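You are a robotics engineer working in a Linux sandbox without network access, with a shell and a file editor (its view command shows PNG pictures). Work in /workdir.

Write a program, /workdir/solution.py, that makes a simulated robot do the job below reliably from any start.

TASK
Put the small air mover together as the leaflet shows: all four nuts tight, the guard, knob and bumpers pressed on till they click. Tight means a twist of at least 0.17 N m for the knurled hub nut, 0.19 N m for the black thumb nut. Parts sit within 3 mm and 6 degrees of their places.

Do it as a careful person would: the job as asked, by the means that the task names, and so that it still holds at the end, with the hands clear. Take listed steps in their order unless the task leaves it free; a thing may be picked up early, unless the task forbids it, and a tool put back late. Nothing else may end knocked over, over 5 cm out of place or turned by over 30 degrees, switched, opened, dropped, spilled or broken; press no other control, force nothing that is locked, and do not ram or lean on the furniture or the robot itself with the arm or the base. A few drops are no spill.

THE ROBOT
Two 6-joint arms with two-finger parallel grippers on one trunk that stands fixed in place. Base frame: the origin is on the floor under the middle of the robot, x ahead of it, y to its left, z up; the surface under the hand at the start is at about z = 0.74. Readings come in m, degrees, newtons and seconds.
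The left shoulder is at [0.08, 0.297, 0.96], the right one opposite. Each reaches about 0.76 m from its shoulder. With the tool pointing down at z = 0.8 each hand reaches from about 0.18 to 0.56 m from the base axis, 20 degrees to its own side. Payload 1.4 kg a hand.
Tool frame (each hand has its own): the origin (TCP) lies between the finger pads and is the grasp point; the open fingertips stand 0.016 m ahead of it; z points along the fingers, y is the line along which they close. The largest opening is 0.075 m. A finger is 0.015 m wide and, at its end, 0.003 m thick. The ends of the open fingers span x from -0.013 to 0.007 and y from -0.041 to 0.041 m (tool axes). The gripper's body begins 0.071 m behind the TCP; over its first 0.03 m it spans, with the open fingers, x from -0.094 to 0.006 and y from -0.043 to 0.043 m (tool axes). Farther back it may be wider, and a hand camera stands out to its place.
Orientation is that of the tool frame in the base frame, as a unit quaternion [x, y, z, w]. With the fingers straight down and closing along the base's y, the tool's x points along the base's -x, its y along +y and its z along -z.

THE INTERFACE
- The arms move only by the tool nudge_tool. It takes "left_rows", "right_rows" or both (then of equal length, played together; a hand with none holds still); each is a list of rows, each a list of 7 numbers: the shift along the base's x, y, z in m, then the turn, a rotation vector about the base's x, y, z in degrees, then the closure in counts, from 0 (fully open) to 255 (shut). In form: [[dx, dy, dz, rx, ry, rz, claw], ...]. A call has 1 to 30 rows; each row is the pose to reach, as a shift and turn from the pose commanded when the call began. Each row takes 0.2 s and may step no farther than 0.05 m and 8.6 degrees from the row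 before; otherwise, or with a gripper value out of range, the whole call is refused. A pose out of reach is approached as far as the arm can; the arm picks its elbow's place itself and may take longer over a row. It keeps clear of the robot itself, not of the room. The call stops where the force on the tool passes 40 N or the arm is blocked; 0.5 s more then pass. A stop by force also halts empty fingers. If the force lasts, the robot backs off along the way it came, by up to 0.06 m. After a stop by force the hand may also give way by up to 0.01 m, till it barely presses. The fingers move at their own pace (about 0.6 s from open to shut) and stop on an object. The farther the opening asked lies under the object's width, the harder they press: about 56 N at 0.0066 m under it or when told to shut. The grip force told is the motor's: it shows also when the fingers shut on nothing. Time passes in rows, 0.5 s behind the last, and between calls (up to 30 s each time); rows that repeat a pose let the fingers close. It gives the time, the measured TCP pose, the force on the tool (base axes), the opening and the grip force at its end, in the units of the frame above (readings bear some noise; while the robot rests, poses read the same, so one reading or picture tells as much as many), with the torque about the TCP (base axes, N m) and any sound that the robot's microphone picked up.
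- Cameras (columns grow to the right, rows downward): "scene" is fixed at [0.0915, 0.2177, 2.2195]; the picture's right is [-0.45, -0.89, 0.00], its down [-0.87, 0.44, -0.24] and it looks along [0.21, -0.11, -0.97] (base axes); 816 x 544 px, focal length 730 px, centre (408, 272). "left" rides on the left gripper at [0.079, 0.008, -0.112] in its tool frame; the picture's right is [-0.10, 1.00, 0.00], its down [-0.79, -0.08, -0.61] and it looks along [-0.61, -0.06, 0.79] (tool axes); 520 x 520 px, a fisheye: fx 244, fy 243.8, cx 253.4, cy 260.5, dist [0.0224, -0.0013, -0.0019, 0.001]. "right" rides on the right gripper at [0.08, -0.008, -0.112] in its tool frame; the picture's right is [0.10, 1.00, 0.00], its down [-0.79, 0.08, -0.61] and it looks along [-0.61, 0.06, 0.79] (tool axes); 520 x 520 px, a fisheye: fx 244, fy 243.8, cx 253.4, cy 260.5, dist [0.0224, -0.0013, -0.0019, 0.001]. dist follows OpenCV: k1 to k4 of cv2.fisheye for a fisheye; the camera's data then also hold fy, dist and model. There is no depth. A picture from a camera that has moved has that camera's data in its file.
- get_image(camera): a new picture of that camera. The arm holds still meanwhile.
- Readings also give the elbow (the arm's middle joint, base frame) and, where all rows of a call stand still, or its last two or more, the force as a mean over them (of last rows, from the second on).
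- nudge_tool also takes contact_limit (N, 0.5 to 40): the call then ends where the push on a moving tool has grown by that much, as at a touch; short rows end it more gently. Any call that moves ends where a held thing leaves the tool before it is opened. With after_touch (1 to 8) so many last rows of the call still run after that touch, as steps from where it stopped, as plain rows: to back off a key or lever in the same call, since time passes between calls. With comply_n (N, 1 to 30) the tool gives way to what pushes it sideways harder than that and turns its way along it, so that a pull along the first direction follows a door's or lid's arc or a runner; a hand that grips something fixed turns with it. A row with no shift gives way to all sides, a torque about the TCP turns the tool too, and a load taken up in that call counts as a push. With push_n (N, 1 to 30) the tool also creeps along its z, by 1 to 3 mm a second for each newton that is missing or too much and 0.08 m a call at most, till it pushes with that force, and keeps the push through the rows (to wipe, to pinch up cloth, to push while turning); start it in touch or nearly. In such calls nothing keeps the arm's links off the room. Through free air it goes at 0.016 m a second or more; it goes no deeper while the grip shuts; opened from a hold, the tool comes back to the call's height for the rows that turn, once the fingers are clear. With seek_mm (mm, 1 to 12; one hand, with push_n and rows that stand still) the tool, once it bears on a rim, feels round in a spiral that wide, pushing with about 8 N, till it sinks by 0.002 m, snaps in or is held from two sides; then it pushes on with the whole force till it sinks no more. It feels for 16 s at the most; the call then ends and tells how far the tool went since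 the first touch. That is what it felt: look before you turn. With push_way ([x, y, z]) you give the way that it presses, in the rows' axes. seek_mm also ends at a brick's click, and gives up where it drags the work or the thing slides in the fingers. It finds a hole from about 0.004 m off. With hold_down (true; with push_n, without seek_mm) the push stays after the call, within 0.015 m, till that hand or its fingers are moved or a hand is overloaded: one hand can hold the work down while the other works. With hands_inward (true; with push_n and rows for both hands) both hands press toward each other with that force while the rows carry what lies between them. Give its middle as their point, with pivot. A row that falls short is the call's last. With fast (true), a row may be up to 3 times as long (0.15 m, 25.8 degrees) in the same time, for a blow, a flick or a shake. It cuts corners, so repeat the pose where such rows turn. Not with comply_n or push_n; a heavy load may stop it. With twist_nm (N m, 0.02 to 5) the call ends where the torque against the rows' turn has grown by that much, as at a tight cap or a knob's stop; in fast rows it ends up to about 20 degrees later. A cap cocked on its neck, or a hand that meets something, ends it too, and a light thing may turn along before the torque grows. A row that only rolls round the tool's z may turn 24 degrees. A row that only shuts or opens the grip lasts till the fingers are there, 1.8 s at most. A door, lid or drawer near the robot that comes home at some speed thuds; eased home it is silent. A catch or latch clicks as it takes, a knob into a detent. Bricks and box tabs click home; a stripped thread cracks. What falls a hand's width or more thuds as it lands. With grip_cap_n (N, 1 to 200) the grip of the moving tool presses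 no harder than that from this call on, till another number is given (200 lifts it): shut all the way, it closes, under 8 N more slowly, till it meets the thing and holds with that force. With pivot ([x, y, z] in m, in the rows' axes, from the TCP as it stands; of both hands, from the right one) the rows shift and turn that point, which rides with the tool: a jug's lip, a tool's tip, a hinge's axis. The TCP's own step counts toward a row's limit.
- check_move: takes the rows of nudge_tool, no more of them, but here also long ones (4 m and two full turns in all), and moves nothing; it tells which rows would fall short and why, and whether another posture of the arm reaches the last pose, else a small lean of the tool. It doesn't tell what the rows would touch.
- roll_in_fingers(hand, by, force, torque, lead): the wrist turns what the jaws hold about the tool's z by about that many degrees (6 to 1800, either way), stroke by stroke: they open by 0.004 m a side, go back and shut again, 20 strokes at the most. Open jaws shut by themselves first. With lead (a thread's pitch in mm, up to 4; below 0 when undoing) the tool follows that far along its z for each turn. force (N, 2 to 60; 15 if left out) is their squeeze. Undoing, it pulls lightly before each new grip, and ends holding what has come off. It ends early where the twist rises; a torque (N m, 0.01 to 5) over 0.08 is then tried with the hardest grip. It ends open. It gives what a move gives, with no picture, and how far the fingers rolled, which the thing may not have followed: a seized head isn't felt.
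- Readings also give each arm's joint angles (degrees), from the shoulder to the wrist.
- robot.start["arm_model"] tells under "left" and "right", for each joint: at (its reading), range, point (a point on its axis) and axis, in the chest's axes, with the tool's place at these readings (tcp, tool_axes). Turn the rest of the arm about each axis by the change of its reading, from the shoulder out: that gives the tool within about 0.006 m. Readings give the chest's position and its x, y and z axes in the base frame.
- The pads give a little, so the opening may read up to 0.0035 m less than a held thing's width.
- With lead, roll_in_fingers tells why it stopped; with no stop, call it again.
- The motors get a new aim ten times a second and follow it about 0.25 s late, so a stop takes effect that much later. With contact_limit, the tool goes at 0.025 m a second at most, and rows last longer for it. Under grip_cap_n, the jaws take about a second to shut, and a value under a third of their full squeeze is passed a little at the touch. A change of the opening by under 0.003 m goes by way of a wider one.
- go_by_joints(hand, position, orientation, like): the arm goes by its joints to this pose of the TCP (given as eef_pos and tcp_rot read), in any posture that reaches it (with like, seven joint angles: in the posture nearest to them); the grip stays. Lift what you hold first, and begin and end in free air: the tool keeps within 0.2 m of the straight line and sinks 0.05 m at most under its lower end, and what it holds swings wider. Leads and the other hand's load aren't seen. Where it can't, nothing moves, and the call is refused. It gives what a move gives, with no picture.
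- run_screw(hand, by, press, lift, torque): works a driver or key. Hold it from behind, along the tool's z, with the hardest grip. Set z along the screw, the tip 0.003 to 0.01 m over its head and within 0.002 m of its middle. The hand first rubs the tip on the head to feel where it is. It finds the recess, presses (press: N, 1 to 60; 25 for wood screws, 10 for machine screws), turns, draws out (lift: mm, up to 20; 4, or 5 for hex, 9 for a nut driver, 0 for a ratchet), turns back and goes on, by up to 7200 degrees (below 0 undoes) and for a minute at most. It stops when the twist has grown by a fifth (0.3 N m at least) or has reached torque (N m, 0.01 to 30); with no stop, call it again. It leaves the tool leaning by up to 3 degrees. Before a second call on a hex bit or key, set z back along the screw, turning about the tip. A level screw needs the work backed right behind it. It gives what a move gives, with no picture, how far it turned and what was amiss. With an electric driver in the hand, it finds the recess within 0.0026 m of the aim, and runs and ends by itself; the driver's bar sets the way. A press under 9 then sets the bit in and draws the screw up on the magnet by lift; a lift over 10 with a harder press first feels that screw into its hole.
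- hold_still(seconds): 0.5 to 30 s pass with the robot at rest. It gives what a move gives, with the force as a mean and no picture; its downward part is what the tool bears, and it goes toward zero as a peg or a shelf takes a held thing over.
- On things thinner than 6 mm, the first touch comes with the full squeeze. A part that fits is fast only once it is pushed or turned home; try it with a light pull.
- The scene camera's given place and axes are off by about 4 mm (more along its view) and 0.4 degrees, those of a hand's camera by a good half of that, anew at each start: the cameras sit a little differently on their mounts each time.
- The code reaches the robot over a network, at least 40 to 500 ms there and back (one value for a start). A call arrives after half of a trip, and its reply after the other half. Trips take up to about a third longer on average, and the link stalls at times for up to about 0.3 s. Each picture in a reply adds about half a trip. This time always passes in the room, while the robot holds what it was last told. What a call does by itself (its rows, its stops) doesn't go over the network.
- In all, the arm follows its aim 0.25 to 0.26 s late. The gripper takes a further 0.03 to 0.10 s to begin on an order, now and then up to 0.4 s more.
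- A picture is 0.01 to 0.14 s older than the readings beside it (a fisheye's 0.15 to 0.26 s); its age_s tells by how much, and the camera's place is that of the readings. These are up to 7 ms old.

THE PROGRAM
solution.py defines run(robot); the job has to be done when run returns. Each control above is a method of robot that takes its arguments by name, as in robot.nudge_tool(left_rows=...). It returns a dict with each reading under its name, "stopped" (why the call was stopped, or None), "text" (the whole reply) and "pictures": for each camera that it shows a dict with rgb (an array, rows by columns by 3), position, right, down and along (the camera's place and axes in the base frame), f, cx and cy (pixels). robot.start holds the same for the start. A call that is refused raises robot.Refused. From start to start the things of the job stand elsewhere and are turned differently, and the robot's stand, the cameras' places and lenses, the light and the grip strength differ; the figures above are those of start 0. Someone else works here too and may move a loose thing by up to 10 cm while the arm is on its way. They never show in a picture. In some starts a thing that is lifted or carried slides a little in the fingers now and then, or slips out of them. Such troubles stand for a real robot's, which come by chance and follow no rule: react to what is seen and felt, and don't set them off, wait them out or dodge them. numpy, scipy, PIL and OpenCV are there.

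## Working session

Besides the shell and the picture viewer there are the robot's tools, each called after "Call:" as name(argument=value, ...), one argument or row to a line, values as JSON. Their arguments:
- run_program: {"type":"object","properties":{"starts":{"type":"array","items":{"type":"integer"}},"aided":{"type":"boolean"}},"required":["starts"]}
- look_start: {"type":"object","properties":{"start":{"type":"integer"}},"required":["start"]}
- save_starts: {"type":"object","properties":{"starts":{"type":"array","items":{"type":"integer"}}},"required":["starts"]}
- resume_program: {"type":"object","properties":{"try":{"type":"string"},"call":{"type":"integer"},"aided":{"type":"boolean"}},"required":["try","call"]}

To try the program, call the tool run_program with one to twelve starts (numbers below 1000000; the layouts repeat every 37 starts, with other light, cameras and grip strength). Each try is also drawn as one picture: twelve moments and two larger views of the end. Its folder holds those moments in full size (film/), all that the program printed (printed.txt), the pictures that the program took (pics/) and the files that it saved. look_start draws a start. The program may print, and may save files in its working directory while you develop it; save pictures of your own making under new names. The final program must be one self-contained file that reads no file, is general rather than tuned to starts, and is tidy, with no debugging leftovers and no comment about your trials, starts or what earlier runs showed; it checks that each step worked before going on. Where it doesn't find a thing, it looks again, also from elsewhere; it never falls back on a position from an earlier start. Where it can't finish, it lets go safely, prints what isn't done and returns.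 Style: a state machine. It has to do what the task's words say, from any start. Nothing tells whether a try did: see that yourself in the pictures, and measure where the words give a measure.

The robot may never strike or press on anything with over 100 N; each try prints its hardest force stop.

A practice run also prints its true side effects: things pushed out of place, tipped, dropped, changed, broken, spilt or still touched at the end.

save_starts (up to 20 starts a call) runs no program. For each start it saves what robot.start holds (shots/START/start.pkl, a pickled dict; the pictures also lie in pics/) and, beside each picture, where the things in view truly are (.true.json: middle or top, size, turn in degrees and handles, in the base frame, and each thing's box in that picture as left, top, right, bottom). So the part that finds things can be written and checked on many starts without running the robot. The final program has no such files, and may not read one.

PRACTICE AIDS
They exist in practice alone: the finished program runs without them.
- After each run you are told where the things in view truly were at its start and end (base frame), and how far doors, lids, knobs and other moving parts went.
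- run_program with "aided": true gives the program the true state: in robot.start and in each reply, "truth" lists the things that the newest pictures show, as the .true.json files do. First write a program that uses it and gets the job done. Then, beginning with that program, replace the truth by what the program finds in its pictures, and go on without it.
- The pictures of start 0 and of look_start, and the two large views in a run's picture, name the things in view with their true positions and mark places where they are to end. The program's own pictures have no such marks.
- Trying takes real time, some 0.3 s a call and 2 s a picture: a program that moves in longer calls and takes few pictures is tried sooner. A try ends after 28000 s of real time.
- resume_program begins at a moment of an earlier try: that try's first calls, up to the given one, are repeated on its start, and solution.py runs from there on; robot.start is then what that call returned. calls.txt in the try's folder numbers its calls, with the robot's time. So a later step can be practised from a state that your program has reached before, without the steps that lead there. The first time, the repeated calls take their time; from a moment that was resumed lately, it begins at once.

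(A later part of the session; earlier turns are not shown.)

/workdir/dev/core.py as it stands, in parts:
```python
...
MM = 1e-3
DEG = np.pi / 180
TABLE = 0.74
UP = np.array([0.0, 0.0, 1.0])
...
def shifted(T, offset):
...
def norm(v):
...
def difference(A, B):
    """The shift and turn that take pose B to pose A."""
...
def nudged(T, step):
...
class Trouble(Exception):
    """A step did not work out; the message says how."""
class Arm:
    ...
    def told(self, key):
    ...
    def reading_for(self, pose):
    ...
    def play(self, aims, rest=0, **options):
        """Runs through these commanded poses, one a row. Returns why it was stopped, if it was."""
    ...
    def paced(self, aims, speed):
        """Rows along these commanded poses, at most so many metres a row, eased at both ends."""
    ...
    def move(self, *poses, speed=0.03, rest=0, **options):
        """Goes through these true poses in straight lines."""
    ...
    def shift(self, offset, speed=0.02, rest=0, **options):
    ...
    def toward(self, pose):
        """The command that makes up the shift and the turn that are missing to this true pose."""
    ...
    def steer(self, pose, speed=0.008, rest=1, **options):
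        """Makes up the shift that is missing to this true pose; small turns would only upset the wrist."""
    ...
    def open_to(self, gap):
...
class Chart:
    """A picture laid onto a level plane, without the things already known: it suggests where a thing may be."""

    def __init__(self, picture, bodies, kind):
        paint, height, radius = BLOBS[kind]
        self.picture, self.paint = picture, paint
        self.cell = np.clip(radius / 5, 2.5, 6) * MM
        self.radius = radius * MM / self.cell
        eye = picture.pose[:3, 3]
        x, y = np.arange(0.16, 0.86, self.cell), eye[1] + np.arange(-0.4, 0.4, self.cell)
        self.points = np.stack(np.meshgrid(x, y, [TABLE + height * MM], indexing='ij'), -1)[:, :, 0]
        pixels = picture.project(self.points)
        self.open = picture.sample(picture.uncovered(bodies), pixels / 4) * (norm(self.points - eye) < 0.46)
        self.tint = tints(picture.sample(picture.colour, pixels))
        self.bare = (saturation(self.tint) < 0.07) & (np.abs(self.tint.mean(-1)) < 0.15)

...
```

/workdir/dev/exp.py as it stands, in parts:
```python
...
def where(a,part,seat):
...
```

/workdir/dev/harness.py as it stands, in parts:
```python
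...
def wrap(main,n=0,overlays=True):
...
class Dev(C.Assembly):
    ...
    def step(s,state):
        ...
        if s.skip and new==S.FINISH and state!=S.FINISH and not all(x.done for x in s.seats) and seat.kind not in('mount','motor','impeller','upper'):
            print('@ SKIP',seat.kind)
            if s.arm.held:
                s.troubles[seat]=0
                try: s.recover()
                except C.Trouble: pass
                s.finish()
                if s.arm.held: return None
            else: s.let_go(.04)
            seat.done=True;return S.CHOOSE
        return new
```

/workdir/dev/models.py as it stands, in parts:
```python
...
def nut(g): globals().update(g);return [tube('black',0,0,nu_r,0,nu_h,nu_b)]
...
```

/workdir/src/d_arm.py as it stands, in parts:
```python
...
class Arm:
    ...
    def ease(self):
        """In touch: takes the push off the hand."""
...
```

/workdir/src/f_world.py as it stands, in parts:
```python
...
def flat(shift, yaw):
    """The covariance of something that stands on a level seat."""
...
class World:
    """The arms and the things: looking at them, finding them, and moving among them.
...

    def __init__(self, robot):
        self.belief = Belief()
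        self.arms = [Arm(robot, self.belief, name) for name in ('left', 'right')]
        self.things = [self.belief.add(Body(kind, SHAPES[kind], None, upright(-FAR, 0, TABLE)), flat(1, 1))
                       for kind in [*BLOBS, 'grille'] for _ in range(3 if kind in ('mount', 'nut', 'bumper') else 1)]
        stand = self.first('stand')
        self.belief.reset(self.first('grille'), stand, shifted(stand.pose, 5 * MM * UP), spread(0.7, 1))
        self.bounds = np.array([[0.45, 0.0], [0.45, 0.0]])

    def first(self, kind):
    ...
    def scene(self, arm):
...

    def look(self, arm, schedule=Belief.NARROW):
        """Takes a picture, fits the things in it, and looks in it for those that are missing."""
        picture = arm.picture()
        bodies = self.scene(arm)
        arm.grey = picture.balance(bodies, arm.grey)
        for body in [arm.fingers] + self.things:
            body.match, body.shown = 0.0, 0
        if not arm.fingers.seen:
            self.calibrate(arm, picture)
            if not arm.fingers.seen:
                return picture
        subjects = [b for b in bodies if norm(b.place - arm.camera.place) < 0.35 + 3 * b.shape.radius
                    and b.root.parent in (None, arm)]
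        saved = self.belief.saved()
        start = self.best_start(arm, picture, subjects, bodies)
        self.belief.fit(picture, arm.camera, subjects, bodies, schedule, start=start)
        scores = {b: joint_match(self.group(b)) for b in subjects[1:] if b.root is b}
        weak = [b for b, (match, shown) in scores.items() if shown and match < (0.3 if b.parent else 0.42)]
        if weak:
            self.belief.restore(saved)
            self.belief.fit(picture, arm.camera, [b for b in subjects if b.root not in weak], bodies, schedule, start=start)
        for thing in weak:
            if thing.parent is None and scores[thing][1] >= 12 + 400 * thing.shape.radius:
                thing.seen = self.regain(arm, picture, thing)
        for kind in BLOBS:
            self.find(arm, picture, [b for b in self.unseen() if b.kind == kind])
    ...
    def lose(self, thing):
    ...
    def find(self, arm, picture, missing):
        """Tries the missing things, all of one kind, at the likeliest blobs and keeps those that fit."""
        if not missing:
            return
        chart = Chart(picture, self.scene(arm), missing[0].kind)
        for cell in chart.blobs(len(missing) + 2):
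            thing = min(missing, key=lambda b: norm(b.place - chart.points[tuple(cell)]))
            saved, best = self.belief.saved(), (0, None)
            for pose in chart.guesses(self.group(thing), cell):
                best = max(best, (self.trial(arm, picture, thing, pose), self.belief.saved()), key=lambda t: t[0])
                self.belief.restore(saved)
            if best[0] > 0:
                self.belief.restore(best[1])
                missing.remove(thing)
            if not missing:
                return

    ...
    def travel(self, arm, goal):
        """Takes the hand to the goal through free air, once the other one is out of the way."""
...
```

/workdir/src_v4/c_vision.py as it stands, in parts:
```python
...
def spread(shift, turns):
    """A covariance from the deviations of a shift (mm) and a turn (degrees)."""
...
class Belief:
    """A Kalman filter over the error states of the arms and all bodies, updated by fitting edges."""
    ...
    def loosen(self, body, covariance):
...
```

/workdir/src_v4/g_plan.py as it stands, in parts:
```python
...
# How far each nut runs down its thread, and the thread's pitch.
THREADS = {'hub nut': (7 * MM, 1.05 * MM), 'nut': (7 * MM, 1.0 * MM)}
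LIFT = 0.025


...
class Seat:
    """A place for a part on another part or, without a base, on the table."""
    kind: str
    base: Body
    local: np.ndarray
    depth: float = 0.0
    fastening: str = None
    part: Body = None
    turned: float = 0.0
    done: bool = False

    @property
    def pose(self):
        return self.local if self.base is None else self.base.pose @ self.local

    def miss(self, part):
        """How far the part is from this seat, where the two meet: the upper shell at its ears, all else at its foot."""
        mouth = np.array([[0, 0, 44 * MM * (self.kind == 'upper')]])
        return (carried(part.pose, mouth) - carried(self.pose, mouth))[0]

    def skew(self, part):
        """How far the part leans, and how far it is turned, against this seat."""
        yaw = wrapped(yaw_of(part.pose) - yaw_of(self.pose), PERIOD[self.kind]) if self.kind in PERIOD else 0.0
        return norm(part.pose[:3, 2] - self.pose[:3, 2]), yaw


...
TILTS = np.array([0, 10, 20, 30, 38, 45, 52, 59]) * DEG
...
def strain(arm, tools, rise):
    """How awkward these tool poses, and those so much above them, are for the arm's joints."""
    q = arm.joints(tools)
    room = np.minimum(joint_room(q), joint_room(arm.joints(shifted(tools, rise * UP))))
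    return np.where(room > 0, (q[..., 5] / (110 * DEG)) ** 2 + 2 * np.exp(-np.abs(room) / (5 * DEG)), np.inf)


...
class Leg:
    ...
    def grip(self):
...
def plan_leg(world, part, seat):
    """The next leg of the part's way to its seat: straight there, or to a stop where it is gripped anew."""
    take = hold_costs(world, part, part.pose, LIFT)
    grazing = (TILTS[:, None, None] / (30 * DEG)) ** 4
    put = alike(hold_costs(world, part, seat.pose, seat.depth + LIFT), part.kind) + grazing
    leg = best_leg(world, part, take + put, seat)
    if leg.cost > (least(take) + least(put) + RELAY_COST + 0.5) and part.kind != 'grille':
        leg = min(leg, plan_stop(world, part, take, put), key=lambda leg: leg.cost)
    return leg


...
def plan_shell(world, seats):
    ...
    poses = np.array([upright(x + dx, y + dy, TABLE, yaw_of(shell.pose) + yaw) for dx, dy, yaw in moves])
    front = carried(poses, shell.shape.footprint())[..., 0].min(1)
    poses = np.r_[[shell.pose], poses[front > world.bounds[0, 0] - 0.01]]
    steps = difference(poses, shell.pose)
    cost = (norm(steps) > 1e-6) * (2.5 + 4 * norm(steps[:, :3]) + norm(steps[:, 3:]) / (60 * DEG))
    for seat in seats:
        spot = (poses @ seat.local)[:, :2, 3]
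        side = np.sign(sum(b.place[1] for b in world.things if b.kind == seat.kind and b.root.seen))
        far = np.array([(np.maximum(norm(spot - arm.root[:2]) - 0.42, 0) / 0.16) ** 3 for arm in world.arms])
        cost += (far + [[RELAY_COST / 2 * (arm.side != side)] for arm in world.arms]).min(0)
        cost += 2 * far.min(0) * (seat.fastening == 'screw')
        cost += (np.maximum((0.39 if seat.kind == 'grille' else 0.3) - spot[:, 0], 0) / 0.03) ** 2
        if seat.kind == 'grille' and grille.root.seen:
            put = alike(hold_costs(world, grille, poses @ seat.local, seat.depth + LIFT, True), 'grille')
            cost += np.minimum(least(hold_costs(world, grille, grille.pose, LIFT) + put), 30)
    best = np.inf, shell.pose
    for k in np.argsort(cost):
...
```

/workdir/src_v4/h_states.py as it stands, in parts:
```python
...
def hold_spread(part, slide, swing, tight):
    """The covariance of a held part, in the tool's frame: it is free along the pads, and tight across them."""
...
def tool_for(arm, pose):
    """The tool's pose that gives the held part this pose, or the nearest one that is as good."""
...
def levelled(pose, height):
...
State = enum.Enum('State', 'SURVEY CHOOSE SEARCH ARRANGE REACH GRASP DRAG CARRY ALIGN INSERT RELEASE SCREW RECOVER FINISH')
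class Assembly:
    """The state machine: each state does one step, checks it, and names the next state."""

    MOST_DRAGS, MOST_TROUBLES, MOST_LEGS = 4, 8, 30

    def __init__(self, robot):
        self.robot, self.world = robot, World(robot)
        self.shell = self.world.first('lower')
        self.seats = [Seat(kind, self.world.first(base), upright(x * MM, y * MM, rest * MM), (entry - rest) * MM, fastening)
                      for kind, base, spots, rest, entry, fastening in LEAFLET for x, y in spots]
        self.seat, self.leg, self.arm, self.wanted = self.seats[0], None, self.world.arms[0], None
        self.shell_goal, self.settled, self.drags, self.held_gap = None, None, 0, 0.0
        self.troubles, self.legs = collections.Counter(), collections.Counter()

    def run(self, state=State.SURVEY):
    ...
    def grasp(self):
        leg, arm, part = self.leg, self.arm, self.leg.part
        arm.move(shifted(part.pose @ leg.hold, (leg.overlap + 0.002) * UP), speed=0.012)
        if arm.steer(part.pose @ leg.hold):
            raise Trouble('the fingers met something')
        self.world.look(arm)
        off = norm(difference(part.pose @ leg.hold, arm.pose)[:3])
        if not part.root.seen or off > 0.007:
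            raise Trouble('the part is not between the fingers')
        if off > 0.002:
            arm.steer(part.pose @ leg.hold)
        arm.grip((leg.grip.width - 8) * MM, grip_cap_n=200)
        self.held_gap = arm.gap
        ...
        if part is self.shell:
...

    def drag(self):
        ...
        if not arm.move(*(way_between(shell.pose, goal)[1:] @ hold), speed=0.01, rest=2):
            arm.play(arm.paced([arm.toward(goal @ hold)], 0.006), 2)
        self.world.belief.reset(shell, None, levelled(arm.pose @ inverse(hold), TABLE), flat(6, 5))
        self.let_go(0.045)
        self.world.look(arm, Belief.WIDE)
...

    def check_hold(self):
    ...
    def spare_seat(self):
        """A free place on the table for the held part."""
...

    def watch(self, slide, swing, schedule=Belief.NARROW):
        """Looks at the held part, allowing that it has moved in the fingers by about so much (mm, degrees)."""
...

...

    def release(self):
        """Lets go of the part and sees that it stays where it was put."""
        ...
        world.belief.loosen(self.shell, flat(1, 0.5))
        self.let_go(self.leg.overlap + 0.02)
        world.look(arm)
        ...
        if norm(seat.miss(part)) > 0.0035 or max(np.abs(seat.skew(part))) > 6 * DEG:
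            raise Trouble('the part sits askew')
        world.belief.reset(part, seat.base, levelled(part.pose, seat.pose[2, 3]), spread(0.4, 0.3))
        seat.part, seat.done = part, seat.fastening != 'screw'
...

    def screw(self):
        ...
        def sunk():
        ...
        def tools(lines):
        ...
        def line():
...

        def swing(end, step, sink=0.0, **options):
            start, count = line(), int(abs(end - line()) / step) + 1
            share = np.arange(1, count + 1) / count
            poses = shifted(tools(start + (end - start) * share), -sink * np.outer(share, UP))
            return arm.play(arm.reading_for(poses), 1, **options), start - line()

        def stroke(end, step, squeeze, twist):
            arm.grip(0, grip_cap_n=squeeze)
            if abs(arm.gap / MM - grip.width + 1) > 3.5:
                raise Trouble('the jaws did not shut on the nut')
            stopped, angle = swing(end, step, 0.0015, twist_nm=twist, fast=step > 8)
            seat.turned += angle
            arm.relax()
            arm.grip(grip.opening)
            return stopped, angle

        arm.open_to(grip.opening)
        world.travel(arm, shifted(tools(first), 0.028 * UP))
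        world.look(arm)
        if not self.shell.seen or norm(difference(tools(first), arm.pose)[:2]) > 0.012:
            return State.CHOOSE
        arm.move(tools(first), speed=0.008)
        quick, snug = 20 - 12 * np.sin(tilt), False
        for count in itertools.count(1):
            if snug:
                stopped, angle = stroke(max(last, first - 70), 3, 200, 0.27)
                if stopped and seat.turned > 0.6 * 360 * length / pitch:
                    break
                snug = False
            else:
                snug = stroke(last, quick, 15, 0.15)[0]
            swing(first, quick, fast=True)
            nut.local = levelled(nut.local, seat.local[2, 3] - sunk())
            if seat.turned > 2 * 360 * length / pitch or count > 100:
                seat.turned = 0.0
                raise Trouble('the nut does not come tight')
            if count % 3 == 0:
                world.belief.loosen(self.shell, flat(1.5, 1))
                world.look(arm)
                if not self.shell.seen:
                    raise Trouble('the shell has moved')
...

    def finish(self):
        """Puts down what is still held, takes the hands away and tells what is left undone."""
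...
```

```bash
cd /workdir; python - <<'EOF'
def sub(p,pairs):
    s=open(p).read()
    for a,b in pairs:
        assert s.count(a)==1,(p,a,s.count(a))
        s=s.replace(a,b)
    open(p,'w').write(s)
def between(p,a,b,new):
    s=open(p).read();i=s.index(a);j=s.index(b,i);open(p,'w').write(s[:i]+new+s[j:])
p='src/h_states.py'
sub(p,[("""        arm.move(shifted(part.pose @ leg.hold, (leg.overlap + 0.002) * UP), speed=0.012)
        if arm.steer(part.pose @ leg.hold):
""","""        if arm.steer(shifted(part.pose @ leg.hold, (leg.overlap + 0.008) * UP), part.pose @ leg.hold, speed=0.01):
"""),
("""            arm.play(arm.paced([arm.toward(goal @ hold)], 0.006), 2)
""","""            arm.move(nudged(goal @ hold, difference(goal @ hold, arm.pose)), speed=0.006, rest=2)
"""),
("self.let_go(0.045)","self.let_go(self.leg.grip.opening, 0.045)"),
("self.let_go(self.leg.overlap + 0.02)","self.let_go(self.leg.grip.opening, self.leg.overlap + 0.02)"),
("""    MOST_DRAGS, MOST_TROUBLES, MOST_LEGS = 4, 8, 30
""","""    MOST_DRAGS, MOST_TROUBLES, MOST_LEGS = 4, 8, 30
    # The camera judges distance least well, so one attempt after another aims nearer or farther (mm).
    ATTEMPTS = (0, -2, 0, 2, -4, 0, -1, 4)
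"""),
("""            raise Trouble('the part sits askew')
""","""            world.belief.loosen(part, spread(3, 3))
            raise Trouble('the part sits askew')
"""),
])
between(p,"    def watch(self","    def release(self",'''    def watch(self, slide, swing, first=False):
        """Looks at the held part, allowing that it has moved in the fingers by about so much (mm, degrees)."""
        world, part = self.world, self.arm.held
        self.check_hold()
        world.belief.loosen(part, hold_spread(part, slide, swing, 0.1))
        world.look(self.arm, Belief.WIDE if first else Belief.NARROW, World.SURE if first else World.HIDDEN)
        if part.match < World.SURE:
            world.belief.loosen(part, hold_spread(part, 3, 8, 0.2))
            world.look(self.arm, Belief.WIDE, World.HIDDEN)

    def aim_offset(self):
        seat, away = self.leg.seat, (self.arm.held.place - self.arm.camera.place) * [1, 1, 0]
        return self.ATTEMPTS[seat.attempts % len(self.ATTEMPTS)] * MM * away / norm(away)

    def over_seat(self, height):
        """The tool's pose with the held part so high over its seat."""
        return shifted(tool_for(self.arm, self.leg.seat.pose), self.aim_offset() + height * UP)

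    def align(self):
        """Lowers the part to just over its seat, looking and correcting until it lines up."""
        arm, part, seat = self.arm, self.arm.held, self.leg.seat
        planned = seat.pose
        self.watch(1.5, 3, True)
        for _ in range(4):
            off = difference(seat.pose, planned)
            if seat.base and (not self.shell.seen or norm(off[:3]) > 0.015 or norm(off[3:]) > 10 * DEG):
                return State.CARRY
            arm.steer(self.over_seat(seat.depth + HOVER))
            if seat.base is None:
                break
            self.watch(0.3, 0.7)
            lean, yaw = seat.skew(part)
            if (norm((seat.miss(part) - self.aim_offset())[:2]) < 0.0015 and lean < min(3 * DEG, 0.003 / part.shape.radius)
                    and abs(yaw) < min(2 * DEG, 0.0012 / part.shape.radius)):
                break
        return State.INSERT

    def insert(self):
        """Sets the part in, or presses it on; if it does not go home, it is lifted and lined up anew."""
        arm, seat = self.arm, self.leg.seat
        if seat.base is None:
            arm.steer(self.over_seat(-0.002))
            return State.RELEASE
        clicks = arm.clicks
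        arm.steer(self.over_seat(seat.depth + HOVER / 2), self.over_seat(seat.depth - 0.007), speed=0.005)
        if self.press_home(clicks) if seat.fastening == 'press' else self.set_home():
            return State.RELEASE
        seat.attempts += 1
        if seat.attempts % 4 == 0:
            raise Trouble('the part does not go home on its seat')
        self.lift_off(seat.depth + HOVER)
        return State.ALIGN

    def press_home(self, clicks):
        """Presses step by step until there has been one click more."""
        for _ in range(6):
            if self.arm.clicks == clicks and self.arm.told('wrist_force')[2] < 20:
                self.arm.shift(-0.003 * UP, 0.004, 1)
        return self.arm.clicks > clicks

    def set_home(self):
        """Lowers a part that has passed the mouth of its seat the rest of the way, and sees that it got there."""
        arm, part, seat = self.arm, self.arm.held, self.leg.seat
        rim = max(seat.depth - 0.0035, seat.depth / 2)
        if seat.miss(part)[2] > rim:
            return False
        for beyond in (0.003, 0.004):
            arm.shift(-max(seat.miss(part)[2] + beyond, 0) * UP, 0.006, 1)
            self.watch(0.5, 1)
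            if seat.miss(part)[2] < min(0.003, rim):
                return norm(seat.miss(part)[:2]) < 0.005
        return False

    def lift_off(self, height):
        arm = self.arm
        arm.ease()
        arm.shift(max(height - self.leg.seat.miss(arm.held)[2], HOVER) * UP, 0.008, 1)

    def let_go(self, gap, lift):
        """Takes the push off the hand, opens it and lifts it."""
        arm = self.arm
        arm.ease()
        arm.grip(gap, grip_cap_n=200)
        arm.held = None
        arm.shift(lift * UP, 0.012, 1)

''')
between(p,"        def swing(end","    def finish(self",'''        def swing(end, step, sink=0.0, **options):
            start, count = line(), int(abs(end - line()) / step) + 1
            share = np.arange(1, count + 1) / count
            poses = shifted(tools(start + (end - start) * share), -sink * np.outer(share, UP))
            return arm.play(arm.reading_for(poses), 1, fast=bool(step > 6), **options), start - line()

        def stroke(end, step, squeeze, twist):
            """Turns the nut; returns whether it held against this twist."""
            arm.grip(0, grip_cap_n=squeeze)
            if abs(arm.gap / MM - grip.width + 1) > 3.5:
                raise Trouble('the jaws did not shut on the nut')
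            stopped, angle = swing(end, step, 0.0015, twist_nm=twist)
            seat.turned += angle
            arm.grip(grip.opening)
            nut.local = levelled(nut.local, seat.local[2, 3] - sunk())
            return 'torque' in (stopped or '')

        def centre():
            world.belief.loosen(self.shell, flat(1.5, 1))
            world.look(arm)
            off = norm(difference(tools(first), arm.pose)[:2])
            if not self.shell.seen or off > 0.012:
                raise Trouble('the shell has moved')
            if norm(difference(tools(first), arm.pose)[:3]) > 0.0015:
                arm.steer(tools(first))

        arm.open_to(grip.opening)
        world.travel(arm, shifted(tools(first), 0.028 * UP))
        centre()
        quick, snug = 20 - 12 * np.sin(tilt), False
        for count in itertools.count():
            if count % 3 == 0:
                centre()
            if not snug:
                snug = stroke(last, quick, 15, 0.15)
            elif stroke(max(last, first - 70), 3, 200, 0.27) and seat.turned > 0.6 * 360 * length / pitch:
                break
            else:
                snug = False
            swing(first, quick)
            if seat.turned > 2 * 360 * length / pitch or count > 100:
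                seat.turned = 0.0
                raise Trouble('the nut does not come tight')
        arm.shift(0.03 * UP, 0.012, 1)
        nut.local = levelled(nut.local, seat.local[2, 3] - length)
        world.belief.loosen(nut, spread([0, 0, 2], 0))
        world.belief.loosen(self.shell, flat(1.5, 1))
        world.look(arm)
        seat.done = True
        return State.CHOOSE

    def recover(self):
        """Backs the hand out of the trouble; a part that is still held is tried again, or put down and gripped anew."""
        arm = self.arm
        if arm.held and abs(arm.gap - self.held_gap) > 0.003:
            self.world.lose(arm.held)
            arm.held = None
        if arm.held:
            self.lift_off(self.leg.seat.depth + 0.015)
            if self.troubles[self.seat] % 2 == 0 and arm.held.kind != 'grille':
                self.leg.seat = self.spare_seat()
            return State.CARRY
        self.let_go(arm.gap + 0.013, 0.04)
        self.world.look(arm, Belief.WIDE)
        return State.CHOOSE

''')
p='src/g_plan.py'
sub(p,[("LIFT = 0.025\n","LIFT, HOVER = 0.025, 0.006\n"),
("    turned: float = 0.0\n","    attempts: int = 0\n    turned: float = 0.0\n"),
("'nut': (7 * MM, 1.0 * MM)","'nut': (6 * MM, 1.0 * MM)"),
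("(TILTS[:, None, None] / (30 * DEG)) ** 4","(TILTS[:, None, None] / (26 * DEG)) ** 4"),
("- 0.42, 0) / 0.16) ** 3","- 0.42, 0) / 0.13) ** 3"),
("    return np.where(room > 0, (q[..., 5] / (110 * DEG)) ** 2 + 2 * np.exp(-np.abs(room) / (5 * DEG)), np.inf)",
 "    cost = (q[..., 5] / (110 * DEG)) ** 2 + (42 * DEG / q[..., 2]) ** 4 + 2 * np.exp(-np.abs(room) / (5 * DEG))\n    return np.where(room > 0, cost, np.inf)"),
])
p='src/f_world.py'
sub(p,[("""    def __init__(self, robot):
        self.belief = Belief()""","""    # The share of its edges that a thing must show to count as there: in plain view, and under a held part.
    SURE, HIDDEN = 0.42, 0.25

    def __init__(self, robot):
        self.belief = Belief()"""),
("def look(self, arm, schedule=Belief.NARROW):","def look(self, arm, schedule=Belief.NARROW, enough=SURE):"),
("match < (0.3 if b.parent else 0.42)]","match < (0.3 if b.parent else enough)]"),
("chart = Chart(picture, self.scene(arm), missing[0].kind)","""covered = self.first('upper').root is missing[0] is self.first('lower')
        chart = Chart(picture, self.scene(arm), missing[0].kind, 40 * covered)"""),
])
sub('src/c_vision.py',[("""    def __init__(self, picture, bodies, kind):""","""    def __init__(self, picture, bodies, kind, raised=0):"""),
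("[TABLE + height * MM], indexing='ij'), -1)[:, :, 0]\n        pixels","[TABLE + (height + raised) * MM], indexing='ij'), -1)[:, :, 0]\n        pixels")])
sub('dev/harness.py',[("s.let_go(.04)","s.let_go(s.arm.gap+.013,.04)")])
EOF
cd dev; python build.py; grep -n "relax\|toward\|lower_to" core.py; cat plan_test.py | head -60
```

```text
111:    """The tool's orientation: jaws level, fingers leaning from straight down toward the heading."""
303:# The shells' frames: the origin under the middle of the round wall, x toward the snout.
from harness import *
from core import *
from maps import truth,draw,tile
class Fake:
    def __init__(s,n): s.start=pickle.load(open(f'/workdir/shots/{n}/start.pkl','rb'))
def world(n):
    w=World(Fake(n))
    for k,T in truth(n):
        b=[b for b in w.things if b.kind==k and not b.seen][0]
        if k=='grille': b=w.first('stand');T=shifted(T,[0,0,-.005])
        b.local=T;b.seen=True
    w.widen_bounds();return w
def desc(l):
    if not np.isfinite(l.cost): return f'{l.part.kind[:3]}:FAIL'
    return f"{l.part.kind[:3]}{'>' if l.seat.base is None else ':'}{l.arm.name[0]}{np.degrees(np.arccos(-l.hold[2,2])):.0f}/{l.cost:.1f}"
def test(n):
    t0=time.process_time();w=world(n);out=[];sh=w.first('lower')
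    seats=[Seat(k,w.first(b),upright(x*MM,y*MM,z*MM),(e-z)*MM,f) for k,b,sp,z,e,f in LEAFLET for x,y in sp]
    before=[(b.kind,b.pose) for b in w.things if b.root.seen];p0=sh.pose;stops=[]
    A=Assembly.__new__(Assembly);A.world=w;A.shell=sh;A.seats=seats;A.shell_goal=None;A.drags=0
    for it in range(12):
        if A.arrange()!=State.REACH: break
        l=A.leg;out.append(desc(l));l.part.local=l.seat.pose
        if l.part is sh: A.shell_goal=None;A.drags+=1
    t1=time.process_time()-t0
    after=[(b.kind,b.pose) for b in w.things if b.root.seen]
    out.append(f"[{p0[0,3]:.2f},{p0[1,3]:.2f},{yaw_of(p0)/DEG:.0f}->{sh.place[0]:.2f},{sh.place[1]:.2f},{yaw_of(sh.pose)/DEG:.0f}]")
    used=set()
    for s in seats:
        c=[b for b in w.things if b.kind==s.kind and b.root.seen and b not in used]
        if not c: continue
        p=min(c,key=lambda b:norm(b.place-s.pose[:3,3]));used.add(p)
        for it in range(3):
            l=plan_leg(w,p,s);out.append(desc(l))
            if not np.isfinite(l.cost) or l.seat is s: break
            p.local=l.seat.pose
            if p.kind=='upper': after.append((p.kind,p.pose))
        p.parent,p.local=s.base,s.local
        if s.fastening=='screw':
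            p.local=shifted(p.local,-.007*UP)
            try: a,t,l0,l1=plan_strokes(w,p,p.pose);out.append(f"({a.name[0]}{t/DEG:.0f}:{l0-l1})")
            except Trouble: out.append('(FAIL)')
    print(n,f'cpu{t1:.0f}/{time.process_time()-t0:.0f}',' '.join(out),flush=True)
    return draw(after,str(n))
if __name__=='__main__':
    from multiprocessing import Pool
    L=[int(a) for a in sys.argv[1:]] or range(20)
    tile(Pool(2).map(test,L,1),4,'../v/a.png')Traceback (most recent call last):
  File "<stdin>", line 204, in <module>
  File "<stdin>", line 4, in sub
AssertionError: ('src/c_vision.py', '    def __init__(self, picture, bodies, kind):', 0)
```

```bash
cd /workdir; cat > dev/ed.py <<'EOF'
def sub(p,pairs):
    p='/workdir/'+p;s=open(p).read()
    for a,b in pairs:
        assert s.count(a)==1,(p,a,s.count(a))
        s=s.replace(a,b)
    open(p,'w').write(s)
def between(p,a,b,new):
    p='/workdir/'+p;s=open(p).read();i=s.index(a);j=s.index(b,i);open(p,'w').write(s[:i]+new+s[j:])
EOF
cd dev; python - <<'EOF'
from ed import *
sub('src/e_find.py',[("""    def __init__(self, picture, bodies, kind):""","""    def __init__(self, picture, bodies, kind, raised):"""),
("[TABLE + height * MM]","[TABLE + (height + raised) * MM]")])
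sub('dev/harness.py',[("s.let_go(.04)","s.let_go(s.arm.gap+.013,.04)")])
EOF
python build.py; export OMP_NUM_THREADS=1 OPENBLAS_NUM_THREADS=1; time python plan_test.py 2>&1 | cut -c1-520
```

```text
0 cpu6/12 low>l20/0.7 [0.48,0.05,-90->0.42,-0.00,-75] mou:l10/3.2 mou:l0/3.0 mou:l10/3.2 mot:r10/0.4 imp:r20/1.2 hub:r10/0.9 (l10:190) kno:l30/5.5 cap>r52/7.9 cap:r10/0.8 gri:r20/1.1 upp:l20/0.8 nut:r0/1.5 (r0:200) nut:l10/1.0 (l10:200) nut:l10/0.6 (r0:190) bum:l20/5.0 gua:r10/0.4
1 cpu11/16 [0.41,-0.06,-89->0.41,-0.06,-89] mou:r10/3.3 mou:l10/3.0 mou:l0/4.2 mot:r0/0.3 imp:r10/0.5 hub:r10/0.8 (r10:180) kno:l20/3.5 cap:r0/0.7 gri:r10/0.7 upp:l20/0.6 nut:r20/3.8 (r0:200) nut:l30/3.7 (l20:140) nut:l10/0.7 (r10:200) bum:r10/4.4 gua:r10/0.3
2 cpu4/9 hub>r0/4.1 mou>l0/4.3 nut>l0/4.4 low>r30/3.8 [0.60,-0.06,177->0.46,0.04,-78] mou:l10/3.4 mou:l10/3.0 mou:l10/3.2 mot:r20/1.2 imp:r20/1.3 hub:l20/1.6 (l10:190) kno:l0/2.9 cap:r20/1.5 gri:r30/3.8 upp:l20/0.8 nut:r30/5.6 (r10:200) nut:l20/1.5 (l10:190) nut:l10/0.6 (l0:200) bum:l20/5.8 gua:r20/1.3
4 cpu2/8 low>r20/0.7 [0.43,-0.05,-90->0.41,-0.00,-90] mou:l10/3.2 mou:l0/2.9 mou:l10/3.4 mot:r10/0.4 imp:r20/1.2 hub:r10/0.9 (l10:180) kno:l10/2.9 cap:r0/0.8 gri:r10/0.7 upp:l20/1.6 nut:l20/7.1 (r0:200) nut:l10/1.3 (l10:190) nut:l0/0.6 (r0:200) bum:r0/7.4 gua:r10/0.5
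3 cpu8/13 kno>r0/4.3 mou>r10/4.6 mou>l0/4.6 nut>l0/4.1 low>r20/2.2 [0.51,-0.14,88->0.39,-0.04,-32] mou:r10/3.3 mou:l10/3.0 mou:l20/3.8 mot:r0/0.3 imp:r10/0.4 hub:r10/0.8 (r10:180) kno:r0/2.9 cap:r10/0.7 gri:r30/3.1 upp:l30/5.2 nut:l30/4.0 (r10:190) nut:l10/0.7 (l0:190) nut:l10/1.1 (l10:200) bum:r10/6.1 gua:r10/0.9
5 cpu0/7 [0.43,-0.00,-90->0.43,-0.00,-90] mou:l10/3.6 mou:l0/3.0 mou:l10/3.3 mot:r10/0.5 imp:r10/0.7 hub:r10/1.0 (l10:180) kno:l10/2.2 cap:r0/0.8 gri:r10/0.6 upp:l20/0.6 nut>l38/8.5 nut:r10/0.8 (r0:200) nut:l20/2.0 (l20:160) nut:l0/1.3 (r0:200) bum:l30/6.6 gua:r10/0.5
6 cpu1/7 low>r30/1.9 [0.57,-0.01,-93->0.47,-0.04,-48] mou:l20/3.9 mou:l10/3.3 mou:l38/9.3 mot:r10/0.6 imp:r30/3.3 hub:r10/1.2 (r10:190) kno:r10/2.6 cap:r10/0.7 gri:r38/7.8 upp:l20/1.8 nut>l45/9.2 nut:r20/1.6 (r20:160) nut:l20/1.6 (l10:200) nut:l20/1.5 (r0:190) bum:l30/7.8 gua:r20/1.2
7 cpu7/12 kno>l0/4.1 low>r20/0.9 [0.52,-0.07,-94->0.40,0.01,-64] mou:l10/3.4 mou:l0/2.9 mou:l10/3.2 mot:r10/0.5 imp:r20/1.1 hub:r10/0.8 (l10:180) kno:l10/3.4 cap:r0/0.7 gri:r20/1.5 upp:l20/0.7 nut:l30/3.6 (r0:200) nut:l10/0.9 (l0:200) nut:l10/0.7 (l0:200) bum:l20/4.6 gua:r10/0.4
8 cpu5/14 kno>r0/4.4 bum>l0/4.1 low>r20/0.8 [0.53,-0.10,-90->0.43,-0.00,-45] mou:l20/3.8 mou:l0/3.0 mou:l20/3.7 mot:r10/0.4 imp:r30/3.2 hub:r10/0.9 (l10:190) kno:r0/2.2 cap>r59/9.3 cap:r10/0.8 gri:r38/6.6 upp:l10/3.1 nut>l52/9.0 nut:r10/1.4 (r10:200) nut:l10/0.9 (l0:200) nut>l38/7.3 nut:l10/1.0 (l0:190) bum:l30/6.9 gua:r10/0.7
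9 cpu2/9 low>l20/1.1 [0.50,0.00,-90->0.44,0.00,-60] mou:l20/4.0 mou:l10/3.0 mou:l20/3.7 mot:r10/0.6 imp:r30/3.4 hub:r10/1.2 (l10:180) kno>l52/10.6 kno:r0/2.1 cap:r20/1.7 gri:r30/3.3 upp:l20/2.3 nut:l38/7.2 (r10:200) nut:l10/1.2 (l10:200) nut:l10/0.9 (l0:200) bum:l20/6.1 gua:r20/0.9
10 cpu7/16 hub>r10/4.9 nut>r0/4.7 low>r30/2.3 [0.67,-0.14,178->0.51,-0.12,-167] mou:r20/3.8 mou>l0/8.3 mou:r20/3.9 mou:l30/6.5 mot:r10/0.6 imp:r30/3.2 hub:r10/1.1 (r10:200) kno:l30/5.7 cap:r10/1.3 gri:r45/12.9 upp:l38/7.5 nut:r10/0.8 (r0:190) nut>l0/7.7 nut:r30/3.6 (r30:110) nut:l30/3.7 (r30:110) bum>l20/9.4 bum:r10/4.6 gua:r20/1.0
11 cpu6/12 nut>r0/4.0 low>r20/0.6 [0.44,-0.06,-87->0.40,-0.01,-87] mou:l0/4.3 mou:l0/2.9 mou:l10/3.4 mot:r10/0.4 imp:r10/0.5 hub:r10/0.8 (l10:190) kno:l10/2.3 cap:r0/0.8 gri:r10/0.7 upp>l30/5.4 upp:l20/0.9 nut:r0/0.8 (r0:200) nut:l10/1.4 (l10:190) nut:r0/1.1 (r10:200) bum:l20/5.1 gua:r10/0.3
12 cpu8/15 kno>r20/4.7 nut>r0/4.5 low>r20/4.7 low>r20/0.9 [0.56,-0.17,72->0.45,-0.03,-38] mou:l0/4.8 mou:l10/3.2 mou:l20/4.3 mot:r10/0.5 imp:r30/3.9 hub:r10/1.0 (r10:170) kno:r0/2.7 cap:r10/0.7 gri:r52/20.0 upp>l38/6.5 upp:l20/0.7 nut:r0/5.8 (r20:160) nut:l10/1.1 (l0:200) nut:r0/0.6 (r0:190) bum:l38/11.3 gua:r30/3.1
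13 cpu5/14 mou>l10/4.4 nut>r45/8.6 low>r20/0.9 [0.51,-0.12,-89->0.45,-0.07,-29] mou:l20/3.9 mou:l10/3.4 mot:r10/0.4 imp:r30/3.3 hub:r10/0.9 (r10:200) kno:r30/5.9 cap:r30/3.5 gri:r38/6.8 upp:l20/2.0 nut>l0/6.0 nut:r20/1.8 (r20:130) nut:l10/0.8 (l10:170) nut:l20/2.1 (r0:190) bum:l30/9.8 bum:r0/4.7 gua:r10/0.4
14 cpu4/12 nut>l0/4.0 low>r20/0.6 [0.47,-0.09,-90->0.41,-0.01,-75] mou:l10/3.3 mou>r52/10.8 mou:r10/3.1 mou:l10/3.2 mot:r10/0.3 imp:r30/3.4 hub:r10/0.9 (r10:190) kno:l0/3.1 cap:r0/0.7 gri:r30/3.0 upp>l38/6.7 upp:l20/1.1 nut:r10/0.8 (r0:200) nut:l20/2.5 (l10:200) nut:r30/3.9 (r0:190) bum:l20/5.0 gua:r10/0.5
15 cpu4/12 mou>l0/4.4 nut>l0/4.1 low>l45/4.5 [0.55,-0.06,178->0.41,0.02,-62] mou:l10/3.1 mou:l0/2.9 mou:l10/3.2 mot:r10/0.5 imp:r20/1.1 hub:r10/0.9 (l10:180) kno:r10/2.6 cap:r0/0.7 gri:r20/1.3 upp>l30/6.1 upp:l20/1.7 nut:l30/5.7 (r10:200) nut:l10/0.9 (l0:200) nut:l10/0.7 (l0:200) bum:l20/4.7 gua:r10/0.5
17 cpu4/8 hub>r0/4.4 low>l20/1.1 [0.54,0.05,-89->0.42,0.03,-59] mou:l10/3.1 mou:l10/3.0 mou:l10/3.3 mot:r10/0.7 imp:r30/3.5 hub:r10/1.3 (l10:180) kno:l20/3.1 cap:r10/0.8 gri:r30/3.2 upp:l20/1.6 nut:l30/3.6 (r10:200) nut:l10/0.9 (l0:200) nut:l10/0.8 (l0:200) bum:l30/7.5 gua:r20/1.0
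16 cpu4/12 nut>r0/4.2 low>r20/1.0 [0.49,0.01,4->0.39,0.01,-56] mou:l10/3.5 mou:l0/3.0 mou:l10/3.1 mot:r10/0.3 imp:r20/1.1 hub:r10/0.9 (l10:190) kno:l10/3.7 cap>r38/6.6 cap:r10/0.7 gri:r20/1.3 upp>l30/5.9 upp:l20/1.3 nut:r10/0.9 (r10:200) nut:l0/3.5 (l0:200) nut:l10/0.8 (l0:200) bum:l0/7.2 gua:r10/0.4
19 cpu3/12 nut>l10/4.7 low>l20/1.5 [0.58,0.10,-10->0.48,0.13,-40] mou:l10/3.1 mou:l10/3.1 mot>r10/4.9 mot:l20/1.2 imp:r38/7.1 hub>r0/5.6 hub:l20/1.6 (l10:180) kno:l10/3.2 cap:r10/1.4 gri:r52/20.1 upp:l20/2.5 nut:l30/4.1 (l38:110) nut:l10/0.8 (l0:200) nut:l10/0.9 (l0:200) bum>l0/9.3 bum:l20/4.7 bum:l30/6.8 gua:r38/6.5
18 cpu6/13 mou>l10/4.5 nut>l10/4.4 nut>r10/4.6 low>r20/1.2 [0.58,-0.10,-89->0.46,-0.05,-44] mou:r0/5.8 mou:l10/3.4 mou:l30/5.8 mot:r10/0.4 imp:r30/3.1 hub:r10/1.1 (r10:170) kno>l10/7.3 kno:r20/3.1 cap:r20/3.3 gri:r45/12.4 upp>l38/6.1 upp:l20/1.0 nut:r20/1.6 (r20:170) nut:l10/1.1 (l10:200) nut:l20/1.6 (r0:190) bum:l30/7.9 gua:r10/0.8
real	2m5.023s
user	3m57.907s
sys	0m2.926s
```

```bash
cd /workdir; python -m pyflakes dev/core.py 2>&1 | head; cat > solution.py <<'EOF'
import sys;sys.path.insert(0,'/workdir/dev')
from harness import *
def main(px):
    A=Dev(px);A.skip=True;A.limit=2300;A.run()
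run=wrap(main,0,True)
EOF
cp solution.py dev/full_dev.py; df -h /workdir | tail -1; du -sh runs
```

```text
python3.13: No module named pyflakes
/dev/vda        252G  3.6G   78G   5% /
2.1G	runs
```

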